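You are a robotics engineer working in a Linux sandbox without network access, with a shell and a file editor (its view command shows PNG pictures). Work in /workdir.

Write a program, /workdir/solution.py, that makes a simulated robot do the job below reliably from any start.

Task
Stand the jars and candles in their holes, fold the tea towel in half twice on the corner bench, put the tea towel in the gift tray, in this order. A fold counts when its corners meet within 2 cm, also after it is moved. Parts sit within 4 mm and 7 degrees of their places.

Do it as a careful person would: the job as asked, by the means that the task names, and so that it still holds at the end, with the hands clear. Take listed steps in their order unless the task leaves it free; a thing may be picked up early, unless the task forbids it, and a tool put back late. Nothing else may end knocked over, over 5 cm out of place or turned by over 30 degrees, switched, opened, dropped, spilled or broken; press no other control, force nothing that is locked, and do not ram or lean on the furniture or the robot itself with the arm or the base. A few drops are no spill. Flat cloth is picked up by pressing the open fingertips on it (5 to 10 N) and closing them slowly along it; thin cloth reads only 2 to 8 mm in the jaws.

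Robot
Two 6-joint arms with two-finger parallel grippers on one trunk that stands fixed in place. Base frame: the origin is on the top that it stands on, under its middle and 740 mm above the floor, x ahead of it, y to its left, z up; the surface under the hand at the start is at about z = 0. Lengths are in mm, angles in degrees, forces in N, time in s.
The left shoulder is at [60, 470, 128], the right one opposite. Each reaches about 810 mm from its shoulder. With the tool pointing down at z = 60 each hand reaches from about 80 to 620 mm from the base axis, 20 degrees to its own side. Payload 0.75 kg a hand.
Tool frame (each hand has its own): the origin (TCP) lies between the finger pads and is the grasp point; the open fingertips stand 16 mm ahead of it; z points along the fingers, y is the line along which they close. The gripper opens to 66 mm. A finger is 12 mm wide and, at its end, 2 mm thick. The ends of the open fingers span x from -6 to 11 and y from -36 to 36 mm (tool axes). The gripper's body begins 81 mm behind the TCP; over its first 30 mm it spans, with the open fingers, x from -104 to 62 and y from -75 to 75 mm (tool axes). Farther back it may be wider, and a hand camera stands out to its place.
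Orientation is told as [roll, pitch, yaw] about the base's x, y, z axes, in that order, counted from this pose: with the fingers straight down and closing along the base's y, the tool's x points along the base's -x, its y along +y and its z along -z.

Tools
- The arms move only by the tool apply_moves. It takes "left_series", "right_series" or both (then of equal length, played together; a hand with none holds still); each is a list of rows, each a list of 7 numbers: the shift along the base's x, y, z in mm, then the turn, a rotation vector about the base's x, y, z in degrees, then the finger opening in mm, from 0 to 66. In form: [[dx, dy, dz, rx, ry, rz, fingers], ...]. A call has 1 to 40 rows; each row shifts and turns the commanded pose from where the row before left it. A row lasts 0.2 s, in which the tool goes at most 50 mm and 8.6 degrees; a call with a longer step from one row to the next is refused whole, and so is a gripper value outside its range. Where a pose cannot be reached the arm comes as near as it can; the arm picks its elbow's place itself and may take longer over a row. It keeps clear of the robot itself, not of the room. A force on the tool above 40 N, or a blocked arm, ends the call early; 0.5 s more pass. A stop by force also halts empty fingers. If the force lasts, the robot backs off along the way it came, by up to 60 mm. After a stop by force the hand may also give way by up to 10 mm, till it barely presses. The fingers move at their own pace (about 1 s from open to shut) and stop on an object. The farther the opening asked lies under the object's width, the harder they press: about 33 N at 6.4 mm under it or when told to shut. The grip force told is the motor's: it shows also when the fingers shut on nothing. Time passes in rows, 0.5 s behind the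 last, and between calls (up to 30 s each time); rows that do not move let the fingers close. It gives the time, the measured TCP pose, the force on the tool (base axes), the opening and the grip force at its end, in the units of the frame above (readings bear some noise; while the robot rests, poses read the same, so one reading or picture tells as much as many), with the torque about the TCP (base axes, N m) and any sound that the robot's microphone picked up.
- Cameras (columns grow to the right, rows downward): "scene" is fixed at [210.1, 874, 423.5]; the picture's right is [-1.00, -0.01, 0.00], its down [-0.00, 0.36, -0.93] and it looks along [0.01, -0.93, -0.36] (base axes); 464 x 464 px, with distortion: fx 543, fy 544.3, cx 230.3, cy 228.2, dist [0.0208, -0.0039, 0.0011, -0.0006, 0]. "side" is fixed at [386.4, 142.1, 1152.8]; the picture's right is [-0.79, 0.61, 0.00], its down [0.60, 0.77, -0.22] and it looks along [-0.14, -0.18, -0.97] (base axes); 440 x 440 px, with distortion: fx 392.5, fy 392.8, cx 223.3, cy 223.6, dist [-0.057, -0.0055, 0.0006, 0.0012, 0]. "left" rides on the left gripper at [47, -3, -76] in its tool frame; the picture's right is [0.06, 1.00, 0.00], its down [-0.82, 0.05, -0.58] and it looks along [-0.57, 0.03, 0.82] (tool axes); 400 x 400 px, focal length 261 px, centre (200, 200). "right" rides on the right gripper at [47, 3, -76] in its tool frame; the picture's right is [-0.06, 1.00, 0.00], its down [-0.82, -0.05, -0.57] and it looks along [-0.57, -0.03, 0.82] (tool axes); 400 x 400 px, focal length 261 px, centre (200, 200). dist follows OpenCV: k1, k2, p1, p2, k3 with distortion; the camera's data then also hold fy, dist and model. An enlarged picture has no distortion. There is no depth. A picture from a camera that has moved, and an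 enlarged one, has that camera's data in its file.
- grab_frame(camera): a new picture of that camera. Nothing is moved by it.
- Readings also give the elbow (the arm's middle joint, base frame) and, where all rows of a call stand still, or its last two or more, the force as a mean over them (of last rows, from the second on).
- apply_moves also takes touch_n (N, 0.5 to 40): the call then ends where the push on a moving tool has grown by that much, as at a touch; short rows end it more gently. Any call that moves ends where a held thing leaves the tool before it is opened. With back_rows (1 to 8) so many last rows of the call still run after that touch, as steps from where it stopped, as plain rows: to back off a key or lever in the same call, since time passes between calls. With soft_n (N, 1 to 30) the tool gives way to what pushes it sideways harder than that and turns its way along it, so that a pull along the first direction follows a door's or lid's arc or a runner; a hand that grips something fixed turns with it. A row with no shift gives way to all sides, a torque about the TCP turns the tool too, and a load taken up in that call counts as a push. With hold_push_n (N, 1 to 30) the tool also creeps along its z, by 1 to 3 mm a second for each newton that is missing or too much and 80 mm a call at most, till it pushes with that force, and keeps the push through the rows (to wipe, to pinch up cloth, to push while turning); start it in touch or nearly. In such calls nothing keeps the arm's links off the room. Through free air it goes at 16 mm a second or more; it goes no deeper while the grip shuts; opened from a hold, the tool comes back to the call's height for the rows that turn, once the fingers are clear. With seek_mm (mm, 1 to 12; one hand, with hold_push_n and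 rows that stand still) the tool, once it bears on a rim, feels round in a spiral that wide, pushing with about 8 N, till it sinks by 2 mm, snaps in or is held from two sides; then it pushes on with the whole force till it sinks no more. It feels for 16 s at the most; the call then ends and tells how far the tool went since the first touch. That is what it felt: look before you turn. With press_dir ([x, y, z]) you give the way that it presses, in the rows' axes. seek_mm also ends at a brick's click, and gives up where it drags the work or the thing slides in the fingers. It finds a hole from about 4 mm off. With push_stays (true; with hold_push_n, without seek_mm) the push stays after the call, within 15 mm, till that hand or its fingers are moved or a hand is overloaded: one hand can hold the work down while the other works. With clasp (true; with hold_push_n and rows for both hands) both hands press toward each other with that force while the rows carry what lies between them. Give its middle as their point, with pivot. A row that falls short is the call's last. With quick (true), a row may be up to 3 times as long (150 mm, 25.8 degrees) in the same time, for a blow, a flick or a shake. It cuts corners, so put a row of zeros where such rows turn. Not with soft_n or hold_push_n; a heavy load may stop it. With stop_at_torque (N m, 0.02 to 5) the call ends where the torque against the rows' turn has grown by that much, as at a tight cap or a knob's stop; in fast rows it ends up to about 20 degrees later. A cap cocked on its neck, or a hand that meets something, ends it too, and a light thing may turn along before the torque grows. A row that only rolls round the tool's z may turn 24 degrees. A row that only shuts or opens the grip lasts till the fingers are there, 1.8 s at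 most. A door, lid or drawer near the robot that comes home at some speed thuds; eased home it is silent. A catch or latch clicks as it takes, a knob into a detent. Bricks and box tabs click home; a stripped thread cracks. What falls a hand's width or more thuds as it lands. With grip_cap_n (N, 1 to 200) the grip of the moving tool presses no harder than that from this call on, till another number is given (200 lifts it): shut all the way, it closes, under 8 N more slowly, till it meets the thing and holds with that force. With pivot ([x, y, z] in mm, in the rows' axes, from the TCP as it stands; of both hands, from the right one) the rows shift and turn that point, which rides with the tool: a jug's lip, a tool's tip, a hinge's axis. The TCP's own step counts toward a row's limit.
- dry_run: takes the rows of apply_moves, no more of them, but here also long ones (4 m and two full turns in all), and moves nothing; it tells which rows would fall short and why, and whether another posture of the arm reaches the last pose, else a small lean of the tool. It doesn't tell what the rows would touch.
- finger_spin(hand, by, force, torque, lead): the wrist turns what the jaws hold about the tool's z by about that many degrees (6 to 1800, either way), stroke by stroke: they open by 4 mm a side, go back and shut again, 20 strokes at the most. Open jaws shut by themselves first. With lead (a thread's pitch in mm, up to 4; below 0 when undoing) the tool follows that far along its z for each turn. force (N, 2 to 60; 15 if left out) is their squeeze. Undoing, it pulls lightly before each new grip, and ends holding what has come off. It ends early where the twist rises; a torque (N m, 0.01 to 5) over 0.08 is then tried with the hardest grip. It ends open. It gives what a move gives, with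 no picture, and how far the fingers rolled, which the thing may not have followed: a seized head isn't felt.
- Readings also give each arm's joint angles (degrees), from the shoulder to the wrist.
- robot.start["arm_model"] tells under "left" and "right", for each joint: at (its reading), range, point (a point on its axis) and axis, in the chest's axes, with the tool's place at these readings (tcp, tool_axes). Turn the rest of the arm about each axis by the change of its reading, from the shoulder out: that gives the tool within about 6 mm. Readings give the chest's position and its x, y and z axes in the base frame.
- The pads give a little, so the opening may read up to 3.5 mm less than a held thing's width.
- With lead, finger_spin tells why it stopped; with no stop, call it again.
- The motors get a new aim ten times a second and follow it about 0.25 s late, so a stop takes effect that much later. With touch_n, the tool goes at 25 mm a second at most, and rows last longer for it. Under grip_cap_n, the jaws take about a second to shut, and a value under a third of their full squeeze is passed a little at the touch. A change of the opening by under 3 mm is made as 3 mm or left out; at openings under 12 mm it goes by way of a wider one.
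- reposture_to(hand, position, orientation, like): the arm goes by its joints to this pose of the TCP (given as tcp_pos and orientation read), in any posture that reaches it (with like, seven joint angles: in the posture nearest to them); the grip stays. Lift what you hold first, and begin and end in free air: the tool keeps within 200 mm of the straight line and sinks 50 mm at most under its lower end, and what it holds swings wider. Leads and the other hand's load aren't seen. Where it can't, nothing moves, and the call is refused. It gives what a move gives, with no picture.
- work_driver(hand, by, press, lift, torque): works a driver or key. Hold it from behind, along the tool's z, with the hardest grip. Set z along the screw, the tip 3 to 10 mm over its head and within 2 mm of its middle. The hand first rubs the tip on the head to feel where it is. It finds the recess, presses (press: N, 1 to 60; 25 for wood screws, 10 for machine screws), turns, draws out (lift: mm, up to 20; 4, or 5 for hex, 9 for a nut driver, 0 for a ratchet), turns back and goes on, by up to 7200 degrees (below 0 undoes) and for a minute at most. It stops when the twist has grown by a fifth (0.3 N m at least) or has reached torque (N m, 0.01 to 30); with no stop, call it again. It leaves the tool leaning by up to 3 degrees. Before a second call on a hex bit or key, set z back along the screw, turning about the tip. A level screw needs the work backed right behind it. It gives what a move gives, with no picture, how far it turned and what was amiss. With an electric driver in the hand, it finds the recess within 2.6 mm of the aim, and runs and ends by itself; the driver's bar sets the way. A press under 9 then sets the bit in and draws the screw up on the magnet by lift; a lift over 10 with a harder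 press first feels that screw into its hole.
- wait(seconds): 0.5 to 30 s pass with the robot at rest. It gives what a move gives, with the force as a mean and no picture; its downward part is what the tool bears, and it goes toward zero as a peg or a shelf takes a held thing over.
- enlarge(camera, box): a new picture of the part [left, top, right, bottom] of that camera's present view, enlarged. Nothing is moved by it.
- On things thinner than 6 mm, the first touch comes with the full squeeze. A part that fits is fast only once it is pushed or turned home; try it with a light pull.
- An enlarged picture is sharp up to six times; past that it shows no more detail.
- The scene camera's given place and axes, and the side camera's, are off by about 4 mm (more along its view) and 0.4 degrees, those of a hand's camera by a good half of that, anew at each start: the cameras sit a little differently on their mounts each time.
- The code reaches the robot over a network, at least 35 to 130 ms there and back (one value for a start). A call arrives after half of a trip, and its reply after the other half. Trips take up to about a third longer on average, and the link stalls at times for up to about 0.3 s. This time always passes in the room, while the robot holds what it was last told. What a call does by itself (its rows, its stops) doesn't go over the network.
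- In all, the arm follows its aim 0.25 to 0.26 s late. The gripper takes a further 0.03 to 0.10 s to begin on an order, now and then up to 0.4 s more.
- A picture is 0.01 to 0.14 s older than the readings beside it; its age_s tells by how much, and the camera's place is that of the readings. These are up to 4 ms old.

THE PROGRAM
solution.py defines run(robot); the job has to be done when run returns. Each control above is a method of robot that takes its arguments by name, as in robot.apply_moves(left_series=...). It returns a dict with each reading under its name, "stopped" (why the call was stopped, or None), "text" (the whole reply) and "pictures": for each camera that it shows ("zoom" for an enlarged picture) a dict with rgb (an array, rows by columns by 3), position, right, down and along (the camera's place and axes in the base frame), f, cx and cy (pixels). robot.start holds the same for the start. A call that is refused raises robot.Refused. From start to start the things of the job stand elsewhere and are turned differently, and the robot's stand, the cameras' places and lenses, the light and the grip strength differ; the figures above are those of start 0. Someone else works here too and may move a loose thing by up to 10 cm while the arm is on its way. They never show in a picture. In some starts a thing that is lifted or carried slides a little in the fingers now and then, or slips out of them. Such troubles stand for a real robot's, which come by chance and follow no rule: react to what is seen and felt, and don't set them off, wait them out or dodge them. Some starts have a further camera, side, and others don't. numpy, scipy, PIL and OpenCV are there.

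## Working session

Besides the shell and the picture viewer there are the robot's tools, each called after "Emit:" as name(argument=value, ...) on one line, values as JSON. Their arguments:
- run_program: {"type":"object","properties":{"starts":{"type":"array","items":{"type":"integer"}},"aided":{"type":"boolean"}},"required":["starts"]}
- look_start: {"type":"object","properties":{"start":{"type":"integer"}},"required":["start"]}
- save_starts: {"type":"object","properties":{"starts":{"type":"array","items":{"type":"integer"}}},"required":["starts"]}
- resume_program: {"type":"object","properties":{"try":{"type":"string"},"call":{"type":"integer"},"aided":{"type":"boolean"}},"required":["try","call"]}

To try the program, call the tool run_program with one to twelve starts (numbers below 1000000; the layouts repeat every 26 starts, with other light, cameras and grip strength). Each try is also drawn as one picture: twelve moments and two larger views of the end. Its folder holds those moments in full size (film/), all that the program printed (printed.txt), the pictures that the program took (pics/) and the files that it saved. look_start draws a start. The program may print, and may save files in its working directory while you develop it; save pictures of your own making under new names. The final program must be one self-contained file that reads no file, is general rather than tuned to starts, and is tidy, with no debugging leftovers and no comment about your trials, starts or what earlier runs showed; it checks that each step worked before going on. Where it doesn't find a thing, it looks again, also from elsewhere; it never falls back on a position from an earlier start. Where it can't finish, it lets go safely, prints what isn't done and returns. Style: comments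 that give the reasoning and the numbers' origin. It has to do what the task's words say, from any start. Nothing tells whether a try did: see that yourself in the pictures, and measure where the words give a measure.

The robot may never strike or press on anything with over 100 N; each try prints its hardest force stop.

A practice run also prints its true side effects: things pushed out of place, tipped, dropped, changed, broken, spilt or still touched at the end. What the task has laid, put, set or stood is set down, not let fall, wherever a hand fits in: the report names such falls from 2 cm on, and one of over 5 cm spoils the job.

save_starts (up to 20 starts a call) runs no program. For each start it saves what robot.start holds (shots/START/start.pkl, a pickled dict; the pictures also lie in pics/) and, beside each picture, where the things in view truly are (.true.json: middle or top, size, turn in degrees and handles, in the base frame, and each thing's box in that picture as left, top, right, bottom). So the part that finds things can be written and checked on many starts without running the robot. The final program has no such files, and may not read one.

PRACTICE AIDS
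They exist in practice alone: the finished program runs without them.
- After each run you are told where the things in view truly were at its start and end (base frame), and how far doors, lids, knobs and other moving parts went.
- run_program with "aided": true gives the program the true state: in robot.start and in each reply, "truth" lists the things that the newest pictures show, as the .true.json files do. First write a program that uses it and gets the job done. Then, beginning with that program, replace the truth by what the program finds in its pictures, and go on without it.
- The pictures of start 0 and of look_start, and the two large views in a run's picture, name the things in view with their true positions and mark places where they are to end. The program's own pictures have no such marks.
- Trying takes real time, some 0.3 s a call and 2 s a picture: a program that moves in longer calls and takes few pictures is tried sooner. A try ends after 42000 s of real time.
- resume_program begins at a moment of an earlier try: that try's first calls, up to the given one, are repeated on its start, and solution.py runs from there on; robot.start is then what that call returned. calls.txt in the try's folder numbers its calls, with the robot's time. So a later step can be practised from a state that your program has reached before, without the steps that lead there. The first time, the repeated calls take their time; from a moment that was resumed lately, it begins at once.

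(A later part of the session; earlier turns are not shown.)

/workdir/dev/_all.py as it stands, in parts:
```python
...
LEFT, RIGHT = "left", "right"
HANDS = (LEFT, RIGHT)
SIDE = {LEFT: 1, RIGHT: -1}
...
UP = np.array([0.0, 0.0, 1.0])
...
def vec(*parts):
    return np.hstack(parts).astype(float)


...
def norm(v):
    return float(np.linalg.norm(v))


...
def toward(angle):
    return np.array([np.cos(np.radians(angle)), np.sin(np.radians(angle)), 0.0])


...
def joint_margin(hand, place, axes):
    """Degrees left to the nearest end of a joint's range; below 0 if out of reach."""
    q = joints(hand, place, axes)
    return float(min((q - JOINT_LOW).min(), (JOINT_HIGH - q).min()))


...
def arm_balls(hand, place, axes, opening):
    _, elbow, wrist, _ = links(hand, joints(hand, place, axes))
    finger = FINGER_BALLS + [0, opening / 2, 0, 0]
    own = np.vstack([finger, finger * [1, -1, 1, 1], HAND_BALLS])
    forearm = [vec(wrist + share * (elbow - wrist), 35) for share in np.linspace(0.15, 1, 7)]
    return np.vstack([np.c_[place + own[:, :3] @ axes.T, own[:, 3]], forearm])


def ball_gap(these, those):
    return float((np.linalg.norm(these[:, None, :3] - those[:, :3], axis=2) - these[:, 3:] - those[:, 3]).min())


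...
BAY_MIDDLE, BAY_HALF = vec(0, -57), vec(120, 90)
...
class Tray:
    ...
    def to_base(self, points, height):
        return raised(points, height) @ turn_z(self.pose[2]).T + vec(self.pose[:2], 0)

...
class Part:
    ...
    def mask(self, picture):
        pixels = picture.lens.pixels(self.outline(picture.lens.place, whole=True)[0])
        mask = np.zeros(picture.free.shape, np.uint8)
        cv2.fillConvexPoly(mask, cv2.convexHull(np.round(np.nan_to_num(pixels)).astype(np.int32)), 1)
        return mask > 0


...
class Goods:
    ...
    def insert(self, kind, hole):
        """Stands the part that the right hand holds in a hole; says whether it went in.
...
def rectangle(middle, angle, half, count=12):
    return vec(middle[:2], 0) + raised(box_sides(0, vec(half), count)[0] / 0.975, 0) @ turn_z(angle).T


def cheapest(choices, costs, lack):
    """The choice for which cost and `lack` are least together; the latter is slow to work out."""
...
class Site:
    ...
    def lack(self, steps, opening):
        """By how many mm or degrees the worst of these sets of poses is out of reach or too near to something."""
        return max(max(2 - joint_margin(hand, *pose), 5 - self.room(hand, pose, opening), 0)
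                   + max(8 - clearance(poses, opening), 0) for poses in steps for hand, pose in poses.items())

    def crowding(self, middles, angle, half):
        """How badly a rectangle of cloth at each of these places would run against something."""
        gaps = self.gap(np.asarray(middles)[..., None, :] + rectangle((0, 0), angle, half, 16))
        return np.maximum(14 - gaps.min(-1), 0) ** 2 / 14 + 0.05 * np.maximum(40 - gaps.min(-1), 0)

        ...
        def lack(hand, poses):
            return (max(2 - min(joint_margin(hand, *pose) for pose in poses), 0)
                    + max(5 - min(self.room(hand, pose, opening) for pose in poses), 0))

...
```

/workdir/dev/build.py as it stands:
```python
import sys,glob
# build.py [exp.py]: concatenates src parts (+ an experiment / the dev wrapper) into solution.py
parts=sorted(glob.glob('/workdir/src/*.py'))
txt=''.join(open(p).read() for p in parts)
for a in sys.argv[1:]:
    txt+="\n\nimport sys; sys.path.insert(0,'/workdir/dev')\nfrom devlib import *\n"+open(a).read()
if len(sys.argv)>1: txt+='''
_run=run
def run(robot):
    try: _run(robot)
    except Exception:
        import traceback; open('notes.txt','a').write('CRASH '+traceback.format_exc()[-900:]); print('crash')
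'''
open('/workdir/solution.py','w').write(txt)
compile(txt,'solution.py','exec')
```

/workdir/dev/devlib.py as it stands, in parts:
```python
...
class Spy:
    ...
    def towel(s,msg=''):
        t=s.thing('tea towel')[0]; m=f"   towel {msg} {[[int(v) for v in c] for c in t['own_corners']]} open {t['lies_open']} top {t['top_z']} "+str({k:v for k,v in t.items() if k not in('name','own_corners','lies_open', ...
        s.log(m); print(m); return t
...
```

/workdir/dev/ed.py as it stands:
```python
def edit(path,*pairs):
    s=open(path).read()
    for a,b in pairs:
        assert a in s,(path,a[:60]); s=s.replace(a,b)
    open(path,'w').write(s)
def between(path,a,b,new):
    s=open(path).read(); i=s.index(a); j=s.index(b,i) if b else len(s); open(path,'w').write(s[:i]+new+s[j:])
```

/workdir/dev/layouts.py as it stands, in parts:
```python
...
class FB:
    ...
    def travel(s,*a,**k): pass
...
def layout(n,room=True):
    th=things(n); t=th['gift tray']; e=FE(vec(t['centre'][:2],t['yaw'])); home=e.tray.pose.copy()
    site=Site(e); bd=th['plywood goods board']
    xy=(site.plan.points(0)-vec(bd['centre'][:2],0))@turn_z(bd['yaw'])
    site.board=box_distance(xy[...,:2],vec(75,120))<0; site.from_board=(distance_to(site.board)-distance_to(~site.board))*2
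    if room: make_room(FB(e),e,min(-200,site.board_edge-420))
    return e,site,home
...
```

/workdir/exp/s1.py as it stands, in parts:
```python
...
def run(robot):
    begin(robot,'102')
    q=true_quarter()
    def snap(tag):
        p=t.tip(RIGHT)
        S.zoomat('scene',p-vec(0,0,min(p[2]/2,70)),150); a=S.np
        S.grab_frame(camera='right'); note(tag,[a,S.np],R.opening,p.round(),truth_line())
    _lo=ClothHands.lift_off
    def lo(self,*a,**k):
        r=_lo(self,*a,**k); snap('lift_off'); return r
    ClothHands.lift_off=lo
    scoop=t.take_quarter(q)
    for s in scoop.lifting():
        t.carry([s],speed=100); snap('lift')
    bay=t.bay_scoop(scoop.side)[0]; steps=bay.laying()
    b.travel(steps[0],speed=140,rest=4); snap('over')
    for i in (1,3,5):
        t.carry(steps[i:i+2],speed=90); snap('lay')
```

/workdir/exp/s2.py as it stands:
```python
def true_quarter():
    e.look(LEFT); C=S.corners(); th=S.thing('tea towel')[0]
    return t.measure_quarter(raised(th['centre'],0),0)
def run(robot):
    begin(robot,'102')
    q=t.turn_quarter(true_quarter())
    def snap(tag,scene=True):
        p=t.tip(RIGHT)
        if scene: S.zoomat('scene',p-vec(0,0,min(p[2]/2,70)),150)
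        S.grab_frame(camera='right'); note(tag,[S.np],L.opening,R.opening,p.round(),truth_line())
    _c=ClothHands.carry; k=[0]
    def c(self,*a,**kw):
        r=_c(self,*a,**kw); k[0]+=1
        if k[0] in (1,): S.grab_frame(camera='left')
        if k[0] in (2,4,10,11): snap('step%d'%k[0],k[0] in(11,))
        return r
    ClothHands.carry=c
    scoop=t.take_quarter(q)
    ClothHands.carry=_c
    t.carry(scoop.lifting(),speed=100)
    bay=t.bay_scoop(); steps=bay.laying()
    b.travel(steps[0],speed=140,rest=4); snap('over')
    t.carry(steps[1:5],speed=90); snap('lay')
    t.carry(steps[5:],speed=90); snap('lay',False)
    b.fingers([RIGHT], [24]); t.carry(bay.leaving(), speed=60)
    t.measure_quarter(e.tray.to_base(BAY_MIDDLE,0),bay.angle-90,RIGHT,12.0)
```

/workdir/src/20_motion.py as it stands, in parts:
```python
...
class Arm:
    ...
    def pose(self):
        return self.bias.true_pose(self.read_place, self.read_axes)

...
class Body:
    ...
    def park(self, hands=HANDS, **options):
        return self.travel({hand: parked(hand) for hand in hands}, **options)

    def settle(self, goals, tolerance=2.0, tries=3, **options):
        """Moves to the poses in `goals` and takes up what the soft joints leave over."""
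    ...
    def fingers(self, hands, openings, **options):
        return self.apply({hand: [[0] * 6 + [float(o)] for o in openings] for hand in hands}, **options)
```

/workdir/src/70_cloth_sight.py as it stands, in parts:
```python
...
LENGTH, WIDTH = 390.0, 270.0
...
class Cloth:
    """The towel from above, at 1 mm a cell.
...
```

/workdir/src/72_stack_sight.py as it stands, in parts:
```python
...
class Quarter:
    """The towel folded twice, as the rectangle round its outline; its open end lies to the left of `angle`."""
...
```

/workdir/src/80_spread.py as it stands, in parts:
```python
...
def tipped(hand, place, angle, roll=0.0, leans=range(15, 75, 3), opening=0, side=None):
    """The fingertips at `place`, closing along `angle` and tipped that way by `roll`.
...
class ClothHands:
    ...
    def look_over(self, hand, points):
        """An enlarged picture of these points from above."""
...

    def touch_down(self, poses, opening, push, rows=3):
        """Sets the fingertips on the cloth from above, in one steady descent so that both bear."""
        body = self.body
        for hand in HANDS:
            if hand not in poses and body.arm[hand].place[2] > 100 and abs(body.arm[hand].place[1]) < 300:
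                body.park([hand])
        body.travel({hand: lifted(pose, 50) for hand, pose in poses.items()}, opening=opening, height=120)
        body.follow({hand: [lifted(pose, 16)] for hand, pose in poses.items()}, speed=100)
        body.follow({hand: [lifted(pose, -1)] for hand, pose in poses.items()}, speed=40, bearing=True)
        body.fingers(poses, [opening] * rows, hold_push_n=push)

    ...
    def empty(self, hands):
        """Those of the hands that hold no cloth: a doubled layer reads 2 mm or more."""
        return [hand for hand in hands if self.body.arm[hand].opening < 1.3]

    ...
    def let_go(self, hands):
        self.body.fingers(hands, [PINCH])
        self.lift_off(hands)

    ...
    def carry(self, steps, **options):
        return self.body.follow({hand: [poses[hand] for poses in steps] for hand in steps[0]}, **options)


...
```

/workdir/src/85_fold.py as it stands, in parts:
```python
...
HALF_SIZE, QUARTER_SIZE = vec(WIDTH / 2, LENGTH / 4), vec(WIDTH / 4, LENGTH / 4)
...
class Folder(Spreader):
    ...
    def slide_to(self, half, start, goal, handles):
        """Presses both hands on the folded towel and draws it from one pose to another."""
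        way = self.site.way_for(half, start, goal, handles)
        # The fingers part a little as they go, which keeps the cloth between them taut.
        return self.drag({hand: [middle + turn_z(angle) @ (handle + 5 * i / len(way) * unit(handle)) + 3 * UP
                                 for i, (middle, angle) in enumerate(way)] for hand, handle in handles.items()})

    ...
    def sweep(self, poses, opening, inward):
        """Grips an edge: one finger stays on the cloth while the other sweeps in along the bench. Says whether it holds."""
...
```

View /workdir/viz/a.png

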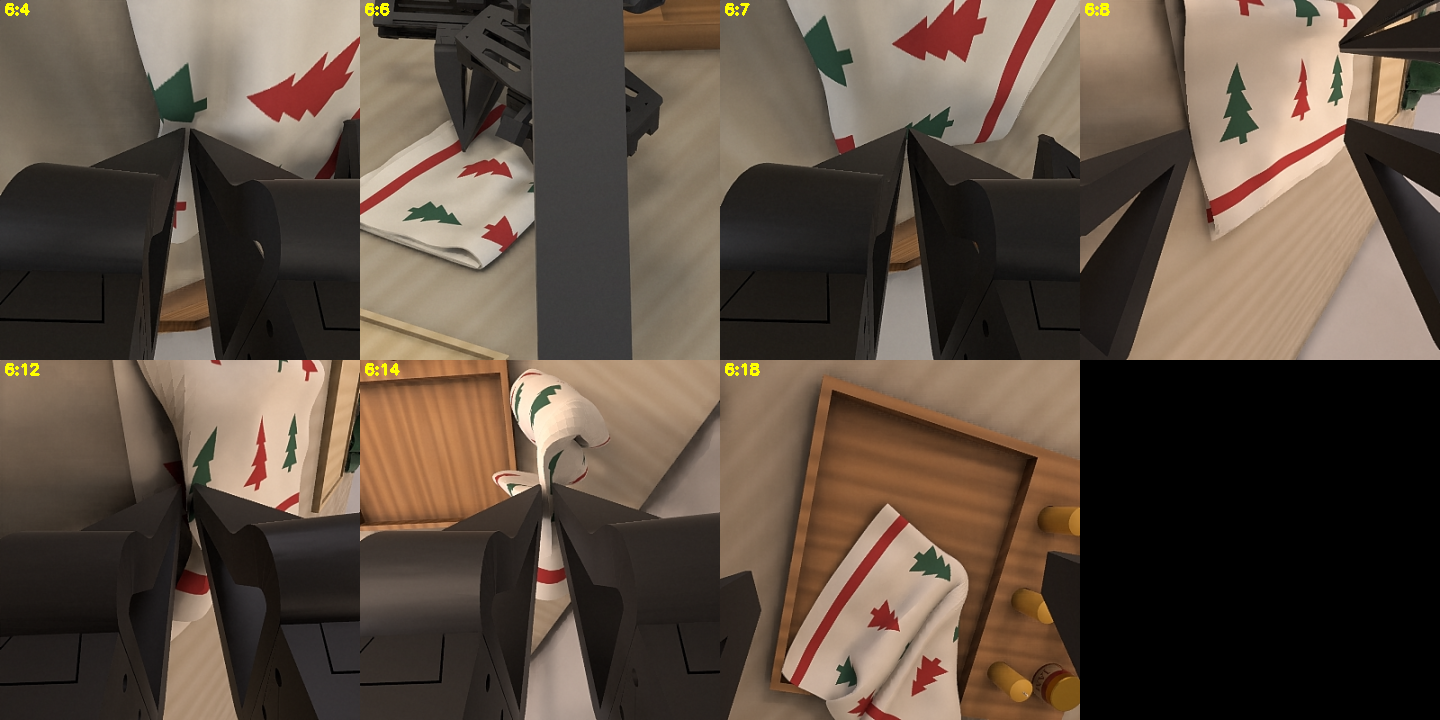

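```bash
cd /workdir
cat > src/88_stow.py <<'E'


# ---------------------------------------------------------------- putting the towel in the tray

class Scoop:
    """The hands' poses for taking the folded towel by the middle of the end that has the creases.

    `edge` is that middle and `angle` points from there along the towel. The right hand keeps its
    lean from first to last, so that the towel hangs square from it."""

    DEPTH, LEAN = 22, 20
    # Along and above `edge`, and the roll. The hem is drawn in over the bay's rim, which bends
    # all layers to trail, so that none tucks under; from then on the towel is kept just taut.
    LAYING = ((265, 255, 0), (265, 200, 0), (225, 178, 0), (185, 165, 0), (150, 153, 0), (112, 130, 10),
              (80, 94, 20), (48, 48, 30), (25, 19, 30))

    def __init__(self, edge, angle):
        self.edge, self.angle = edge, angle

    def left(self, along, inside, height, roll, lean):
        """The left hand that far inside the second fold, which lies 70 mm beside the middle."""
        place = self.edge + along * toward(self.angle) + (70 - inside) * toward(self.angle + 90) + height * UP
        return {LEFT: tipped(LEFT, place, self.angle, roll, [lean])}

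    def right(self, along, height, roll, opening=0):
        """Away from the bench, the roll gives way where the reach asks for that."""
        place = self.edge + along * toward(self.angle) + height * UP
        poses = [tipped(RIGHT, place, self.angle, roll + more, [self.LEAN], opening)
                 for more in ((0, 15, -15, 30, -30) if height > 120 else (0, 10, -10) if height > 30 else (0,))]
        return {RIGHT: max(poses, key=lambda pose: min(joint_margin(RIGHT, *pose), 3))}

    def at_corner(self):
        return self.left(2, 11, 3, 3, 15)

    def raised(self, height=42):
        return self.left(24, 17, height, -15, 35)

    def under(self, along, height=3, opening=66):
        return self.right(along, height, 52, opening)

    def lifting(self):
        """Up and over the towel, so that it is hardly dragged."""
        return [self.right(*step) for step in ((42, 36, 40), (75, 100, 30), (75, 165, 25), (50, 255, 15))]

    def taking(self):
        return [self.at_corner(), self.raised() | self.under(-12), self.under(self.DEPTH), *self.lifting()]

    def laying(self):
        return [self.right(*step) for step in self.LAYING]

    def leaving(self):
        return [self.right(13, 32, 30), self.right(-10, 90, 20)]


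class Packer(Folder):
    """Carries the folded towel into the tray's bay."""

    def measure_quarter(self, middle, angle, hand=LEFT, height=6.0):
        """The folded towel that should lie there, with its open end to the left of `angle`."""
        picture = self.look_over(hand, rectangle(middle, angle, QUARTER_SIZE + 30, 3))
        cloth = Cloth([picture], height)
        return Quarter(cloth, picture, angle) if cloth.mask.any() else None

    def bay_scoop(self):
        """The better of the two ways round in which the towel fits the bay."""
        tray = self.eyes.tray
        scoops = [Scoop(tray.to_base(BAY_MIDDLE, 0) - LENGTH / 4 * toward(angle), angle)
                  for angle in (tray.pose[2], tray.pose[2] + 180)]
        return min(scoops, key=lambda scoop: self.site.lack(scoop.laying() + scoop.leaving(), 10))

    def scoop_lack(self, middle, angle):
        """How far the hands fall short of taking up a folded towel that lies so."""
        return self.site.lack(Scoop(middle - LENGTH / 4 * toward(angle + 90), angle + 90).taking(), 50)

    def turn_quarter(self, quarter):
        """Turns the folded towel so that its creases face the robot, where the hands can take it; gives it, or None."""
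        poses = [(vec(x, y, 0), angle) for x in range(300, 441, 10) for y in range(-60, 121, 10) for angle in range(-100, -39, 5)]
        costs = [self.site.crowding(middle, angle, QUARTER_SIZE + 10) + 0.03 * abs(angle + 60) + 0.01 * norm(middle - quarter.middle)
                 for middle, angle in poses]
        goal = cheapest(poses, costs, lambda pose: max(self.scoop_lack(pose[0], pose[1] + off) for off in (-7, 7)))
        handles = {hand: SIDE[hand] * vec(-35, 70, 0) for hand in HANDS}
        for _ in range(3):
            if not quarter or self.scoop_lack(quarter.middle, quarter.angle) < 3:
                return quarter
            start = quarter.middle, quarter.angle
            quarter = self.measure_quarter(*(goal if self.slide_to(QUARTER_SIZE, start, goal, handles) else start))
        return None

    def take_quarter(self, quarter):
        """Takes all four layers in the right hand; gives the scoop, or None.

        A finger only pushes a flat crease ahead of it. So the left hand first raises the corner
        at which all layers are one, and the finger goes in below."""
        body, scoop = self.body, Scoop(quarter.crease, quarter.angle + 90)
        if not self.sweep(scoop.at_corner(), 40, toward(scoop.angle)):
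            return None
        self.carry([scoop.raised()], speed=80)
        if self.empty([LEFT]):
            self.let_go([LEFT])
            return None
        body.travel(scoop.under(-25, 50), opening=66, height=100)
        self.carry([scoop.under(-12, 17)])
        body.settle(scoop.under(-12), speed=60)
        self.carry([scoop.under(scoop.DEPTH)], speed=60)
        self.carry([scoop.under(scoop.DEPTH, 8) | scoop.raised(30)], speed=60, rest=0)
        for opening in (53, 40, 30, 20, 12, 0):
            self.carry([scoop.under(scoop.DEPTH, 8, opening)], opening=opening, rest=0)
        body.fingers([RIGHT], [0, 0])
        body.fingers([LEFT], [24])
        self.carry([scoop.left(24, -10, 90, -15, 35)], speed=100)
        body.park([LEFT])
        if self.empty([RIGHT]):
            self.let_go([RIGHT])
            return None
        return scoop

    def lay_in_bay(self, scoop):
        body, bay = self.body, self.bay_scoop()
        self.carry(scoop.lifting(), speed=100)
        steps = bay.laying()
        body.travel(steps[0], speed=140, rest=4)
        self.carry(steps[1:], speed=90)
        body.fingers([RIGHT], [24])
        self.carry(bay.leaving(), speed=60)
        return bay
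E
python3 - <<'E'
import sys; sys.path.insert(0,'/workdir/dev')
from ed import *
edit('/workdir/src/80_spread.py',("def touch_down(self, poses, opening, push, rows=3, **options):","def touch_down(self, poses, opening, push, rows=3):"),
("body.fingers(poses, [opening] * rows, hold_push_n=push, **options)","body.fingers(poses, [opening] * rows, hold_push_n=push)"))
edit('/workdir/exp/s2.py',("t.ready_quarter","t.turn_quarter"))
between('/workdir/exp/s2.py',"    _lo=ClothHands","    _c=ClothHands","")
E
python3 dev/build.py exp/base.py exp/s2.py; cat > dev/t82.py <<'E'
from layouts import *
s.note=lambda *a:None
e,site,home=layout(6)
for m in ((320,-20),(360,0),(400,0),(400,60),(340,60)):
  for a in (-90,-70,-50,-35):
    sc=Scoop(vec(m,0)-LENGTH/4*toward(a+90),a+90)
    g=lambda p,o=66:int(ball_gap(arm_balls(LEFT,*p[LEFT],4),arm_balls(RIGHT,*p[RIGHT],o)))
    print(m,a,[int(site.lack([p],50)) for p in sc.taking()],[g(sc.raised()|sc.under(-12)),g(sc.raised()|sc.under(22)),g(sc.raised(30)|sc.under(22,8)),g(sc.raised(30)|sc.under(22,8,0),0)],[int(joint_margin(h,*p[h])) for p in sc.taking() for h in p])
for n in range(26):
    e,site,home=layout(n); tray=e.tray
    print(n,[int(site.lack(sc.laying()+sc.leaving(),10)) for a in (tray.pose[2],tray.pose[2]+180) for sc in [Scoop(tray.to_base(BAY_MIDDLE,0)-LENGTH/4*toward(a),a)]],end='; ')
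E
cd dev; python3 t82.py
```

```text
(320, -20) -90 [0, 0, 0, 0, 0, 0, 0] [38, 15, 15, 35] [27, 30, 26, 31, 23, 26, 38, 38]
(320, -20) -70 [0, 0, 0, 0, 0, 0, 0] [38, 15, 15, 35] [31, 12, 19, 16, 3, 16, 33, 35]
(320, -20) -50 [0, 35, 29, 0, 0, 0, 0] [38, 15, 15, 35] [33, 4, -33, -27, 6, 19, 36, 36]
(320, -20) -35 [0, 0, 0, 0, 0, 0, 0] [38, 15, 15, 35] [25, 12, 18, 16, 14, 28, 38, 37]
(360, 0) -90 [0, 0, 0, 0, 0, 0, 0] [38, 15, 15, 35] [28, 34, 32, 29, 21, 27, 40, 41]
(360, 0) -70 [0, 0, 0, 0, 0, 0, 0] [38, 15, 15, 35] [30, 16, 15, 11, 8, 18, 36, 43]
(360, 0) -50 [0, 23, 16, 0, 0, 0, 0] [38, 15, 15, 35] [34, 4, -21, -14, 10, 23, 41, 39]
(360, 0) -35 [0, 0, 0, 0, 0, 0, 0] [38, 15, 15, 35] [27, 9, 18, 16, 5, 33, 46, 31]
(400, 0) -90 [0, 0, 0, 0, 0, 0, 0] [38, 15, 15, 35] [30, 39, 28, 25, 18, 27, 41, 33]
(400, 0) -70 [0, 0, 0, 0, 0, 0, 0] [38, 15, 15, 35] [31, 20, 11, 7, 4, 20, 38, 36]
(400, 0) -50 [0, 7, 0, 0, 0, 0, 0] [38, 15, 15, 35] [32, 7, -5, 2, 14, 26, 44, 32]
(400, 0) -35 [0, 0, 0, 0, 0, 0, 0] [38, 15, 15, 35] [25, 9, 16, 10, 7, 37, 42, 22]
(400, 60) -90 [0, 0, 0, 0, 0, 0, 0] [38, 15, 15, 35] [26, 40, 30, 28, 24, 33, 33, 23]
(400, 60) -70 [0, 0, 0, 0, 0, 0, 0] [38, 15, 15, 35] [26, 21, 10, 7, 4, 26, 37, 5]
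(400, 60) -50 [0, 15, 2, 0, 0, 0, 0] [38, 15, 15, 35] [32, 4, -13, 0, 17, 30, 35, 38]
(400, 60) -35 [0, 0, 1, 0, 0, 0, 0] [38, 15, 15, 35] [35, 3, 9, 0, 17, 33, 31, 32]
(340, 60) -90 [0, 0, 0, 0, 0, 0, 0] [38, 15, 15, 35] [22, 34, 28, 31, 28, 34, 39, 18]
(340, 60) -70 [0, 0, 0, 0, 0, 0, 0] [38, 15, 15, 35] [23, 14, 16, 13, 6, 23, 40, 27]
(340, 60) -50 [0, 30, 36, 0, 0, 0, 0] [38, 15, 15, 35] [30, 0, -28, -34, 11, 24, 43, 26]
(340, 60) -35 [0, 0, 0, 0, 0, 0, 0] [38, 15, 15, 35] [38, 3, 11, 9, 10, 33, 40, 17]
0 [14, 6]; 1 [3, 0]; 2 [0, 0]; 3 [0, 10]; 4 [6, 0]; 5 [7, 0]; 6 [0, 0]; 7 [0, 0]; 8 [0, 1]; 9 [39, 42]; 10 [5, 0]; 11 [0, 0]; 12 [9, 4]; 13 [0, 0]; 14 [0, 2]; 15 [7, 0]; 16 [0, 4]; 17 [9, 0]; 18 [12, 3]; 19 [0, 11]; 20 [0, 0]; 21 [0, 0]; 22 [0, 0]; 23 [0, 0]; 24 [0, 3]; 25 [19, 0]; 
```

```bash
cd /workdir && ls && wc -l src/*.py && cat src/88_stow.py && cat exp/s2.py && cat exp/k5.py
```

```text
dev
exp
pics
runs
shots
solution.py
src
src_bak_094
start0
viz
   159 src/10_core.py
    39 src/15_bias.py
   200 src/20_motion.py
   226 src/30_picture.py
   175 src/40_tray.py
   129 src/45_eyes.py
    46 src/50_survey.py
    61 src/52_tray_move.py
   213 src/55_parts_sight.py
   351 src/60_parts.py
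   273 src/70_cloth_sight.py
    55 src/72_stack_sight.py
   135 src/75_site.py
   339 src/80_spread.py
   196 src/85_fold.py
   125 src/88_stow.py
  2722 total


# ---------------------------------------------------------------- putting the towel in the tray

class Scoop:
    """The hands' poses for taking the folded towel by the middle of the end that has the creases.

    `edge` is that middle and `angle` points from there along the towel. The right hand keeps its
    lean from first to last, so that the towel hangs square from it."""

    DEPTH, LEAN = 22, 20
    # Along and above `edge`, and the roll. The hem is drawn in over the bay's rim, which bends
    # all layers to trail, so that none tucks under; from then on the towel is kept just taut.
    LAYING = ((265, 255, 0), (265, 200, 0), (225, 178, 0), (185, 165, 0), (150, 153, 0), (112, 130, 10),
              (80, 94, 20), (48, 48, 30), (25, 19, 30))

    def __init__(self, edge, angle):
        self.edge, self.angle = edge, angle

    def left(self, along, inside, height, roll, lean):
        """The left hand that far inside the second fold, which lies 70 mm beside the middle."""
        place = self.edge + along * toward(self.angle) + (70 - inside) * toward(self.angle + 90) + height * UP
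        return {LEFT: tipped(LEFT, place, self.angle, roll, [lean])}

    def right(self, along, height, roll, opening=0):
        """Away from the bench, the roll gives way where the reach asks for that."""
        place = self.edge + along * toward(self.angle) + height * UP
        poses = [tipped(RIGHT, place, self.angle, roll + more, [self.LEAN], opening)
                 for more in ((0, 15, -15, 30, -30) if height > 120 else (0, 10, -10) if height > 30 else (0,))]
        return {RIGHT: max(poses, key=lambda pose: min(joint_margin(RIGHT, *pose), 3))}

    def at_corner(self):
        return self.left(2, 11, 3, 3, 15)

    def raised(self, height=42):
        return self.left(24, 17, height, -15, 35)

    def under(self, along, height=3, opening=66):
        return self.right(along, height, 52, opening)

    def lifting(self):
        """Up and over the towel, so that it is hardly dragged."""
        return [self.right(*step) for step in ((42, 36, 40), (75, 100, 30), (75, 165, 25), (50, 255, 15))]

    def taking(self):
        return [self.at_corner(), self.raised() | self.under(-12), self.under(self.DEPTH), *self.lifting()]

    def laying(self):
        return [self.right(*step) for step in self.LAYING]

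    def leaving(self):
        return [self.right(13, 32, 30), self.right(-10, 90, 20)]


class Packer(Folder):
    """Carries the folded towel into the tray's bay."""

    def measure_quarter(self, middle, angle, hand=LEFT, height=6.0):
        """The folded towel that should lie there, with its open end to the left of `angle`."""
        picture = self.look_over(hand, rectangle(middle, angle, QUARTER_SIZE + 30, 3))
        cloth = Cloth([picture], height)
        return Quarter(cloth, picture, angle) if cloth.mask.any() else None

    def bay_scoop(self):
        """The better of the two ways round in which the towel fits the bay."""
        tray = self.eyes.tray
        scoops = [Scoop(tray.to_base(BAY_MIDDLE, 0) - LENGTH / 4 * toward(angle), angle)
                  for angle in (tray.pose[2], tray.pose[2] + 180)]
        return min(scoops, key=lambda scoop: self.site.lack(scoop.laying() + scoop.leaving(), 10))

    def scoop_lack(self, middle, angle):
        """How far the hands fall short of taking up a folded towel that lies so."""
        return self.site.lack(Scoop(middle - LENGTH / 4 * toward(angle + 90), angle + 90).taking(), 50)

    def turn_quarter(self, quarter):
        """Turns the folded towel so that its creases face the robot, where the hands can take it; gives it, or None."""
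        poses = [(vec(x, y, 0), angle) for x in range(300, 441, 10) for y in range(-60, 121, 10) for angle in range(-100, -39, 5)]
        costs = [self.site.crowding(middle, angle, QUARTER_SIZE + 10) + 0.03 * abs(angle + 60) + 0.01 * norm(middle - quarter.middle)
                 for middle, angle in poses]
        goal = cheapest(poses, costs, lambda pose: max(self.scoop_lack(pose[0], pose[1] + off) for off in (-7, 7)))
        handles = {hand: SIDE[hand] * vec(-35, 70, 0) for hand in HANDS}
        for _ in range(3):
            if not quarter or self.scoop_lack(quarter.middle, quarter.angle) < 3:
                return quarter
            start = quarter.middle, quarter.angle
            quarter = self.measure_quarter(*(goal if self.slide_to(QUARTER_SIZE, start, goal, handles) else start))
        return None

    def take_quarter(self, quarter):
        """Takes all four layers in the right hand; gives the scoop, or None.

        A finger only pushes a flat crease ahead of it. So the left hand first raises the corner
        at which all layers are one, and the finger goes in below."""
        body, scoop = self.body, Scoop(quarter.crease, quarter.angle + 90)
        if not self.sweep(scoop.at_corner(), 40, toward(scoop.angle)):
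            return None
        self.carry([scoop.raised()], speed=80)
        if self.empty([LEFT]):
            self.let_go([LEFT])
            return None
        body.travel(scoop.under(-25, 50), opening=66, height=100)
        self.carry([scoop.under(-12, 17)])
        body.settle(scoop.under(-12), speed=60)
        self.carry([scoop.under(scoop.DEPTH)], speed=60)
        self.carry([scoop.under(scoop.DEPTH, 8) | scoop.raised(30)], speed=60, rest=0)
        for opening in (53, 40, 30, 20, 12, 0):
            self.carry([scoop.under(scoop.DEPTH, 8, opening)], opening=opening, rest=0)
        body.fingers([RIGHT], [0, 0])
        body.fingers([LEFT], [24])
        self.carry([scoop.left(24, -10, 90, -15, 35)], speed=100)
        body.park([LEFT])
        if self.empty([RIGHT]):
            self.let_go([RIGHT])
            return None
        return scoop

    def lay_in_bay(self, scoop):
        body, bay = self.body, self.bay_scoop()
        self.carry(scoop.lifting(), speed=100)
        steps = bay.laying()
        body.travel(steps[0], speed=140, rest=4)
        self.carry(steps[1:], speed=90)
        body.fingers([RIGHT], [24])
        self.carry(bay.leaving(), speed=60)
        return bay
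def true_quarter():
    e.look(LEFT); C=S.corners(); th=S.thing('tea towel')[0]
    return t.measure_quarter(raised(th['centre'],0),0)
def run(robot):
    begin(robot,'102')
    q=t.turn_quarter(true_quarter())
    def snap(tag,scene=True):
        p=t.tip(RIGHT)
        if scene: S.zoomat('scene',p-vec(0,0,min(p[2]/2,70)),150)
        S.grab_frame(camera='right'); note(tag,[S.np],L.opening,R.opening,p.round(),truth_line())
    _c=ClothHands.carry; k=[0]
    def c(self,*a,**kw):
        r=_c(self,*a,**kw); k[0]+=1
        if k[0] in (1,): S.grab_frame(camera='left')
        if k[0] in (2,4,10,11): snap('step%d'%k[0],k[0] in(11,))
        return r
    ClothHands.carry=c
    scoop=t.take_quarter(q)
    ClothHands.carry=_c
    t.carry(scoop.lifting(),speed=100)
    bay=t.bay_scoop(); steps=bay.laying()
    b.travel(steps[0],speed=140,rest=4); snap('over')
    t.carry(steps[1:5],speed=90); snap('lay')
    t.carry(steps[5:],speed=90); snap('lay',False)
    b.fingers([RIGHT], [24]); t.carry(bay.leaving(), speed=60)
    t.measure_quarter(e.tray.to_base(BAY_MIDDLE,0),bay.angle-90,RIGHT,12.0)
def run(robot):
    try:
        begin(robot)
        _sp=Spreader.spread
        def sp(self):
            y=_sp(self); note('FLAT',short(y),'shear %.1f'%y.shear); keep_site(); return y
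        Spreader.spread=sp
        spy(Folder,'stretch','fold_across','fold_over'); spy(Spreader,'hang_out','widen','pull_apart','shake_out')
        for k in range(3):
            if half:=t.fold_once(): break
        else: raise Trouble('no half')
        for k in range(2):
            if t.fold_over(half): break
            half=t.measure_half(half.middle,half.top.angle+90)
        else: raise Trouble('no quarter')
        q=t.measure_quarter(half.top.at(LENGTH/4,WIDTH/4),half.top.angle+90)
        if not q.neat: raise Trouble('bad quarter')
        bay=t.lay_in_bay(t.take_quarter(q))
        t.measure_quarter(e.tray.to_base(BAY_MIDDLE,0),bay.angle-90,RIGHT,12.0)
        pull_tray(b,e,lambda tray:norm((tray.pose-home)[:2])); note('TRAY BACK',home.round(),e.tray.pose.round())
        t.measure_quarter(e.tray.to_base(BAY_MIDDLE,0),bay.angle-90,RIGHT,12.0)
    except Trouble as x: note('TROUBLE',x); print(x)
```

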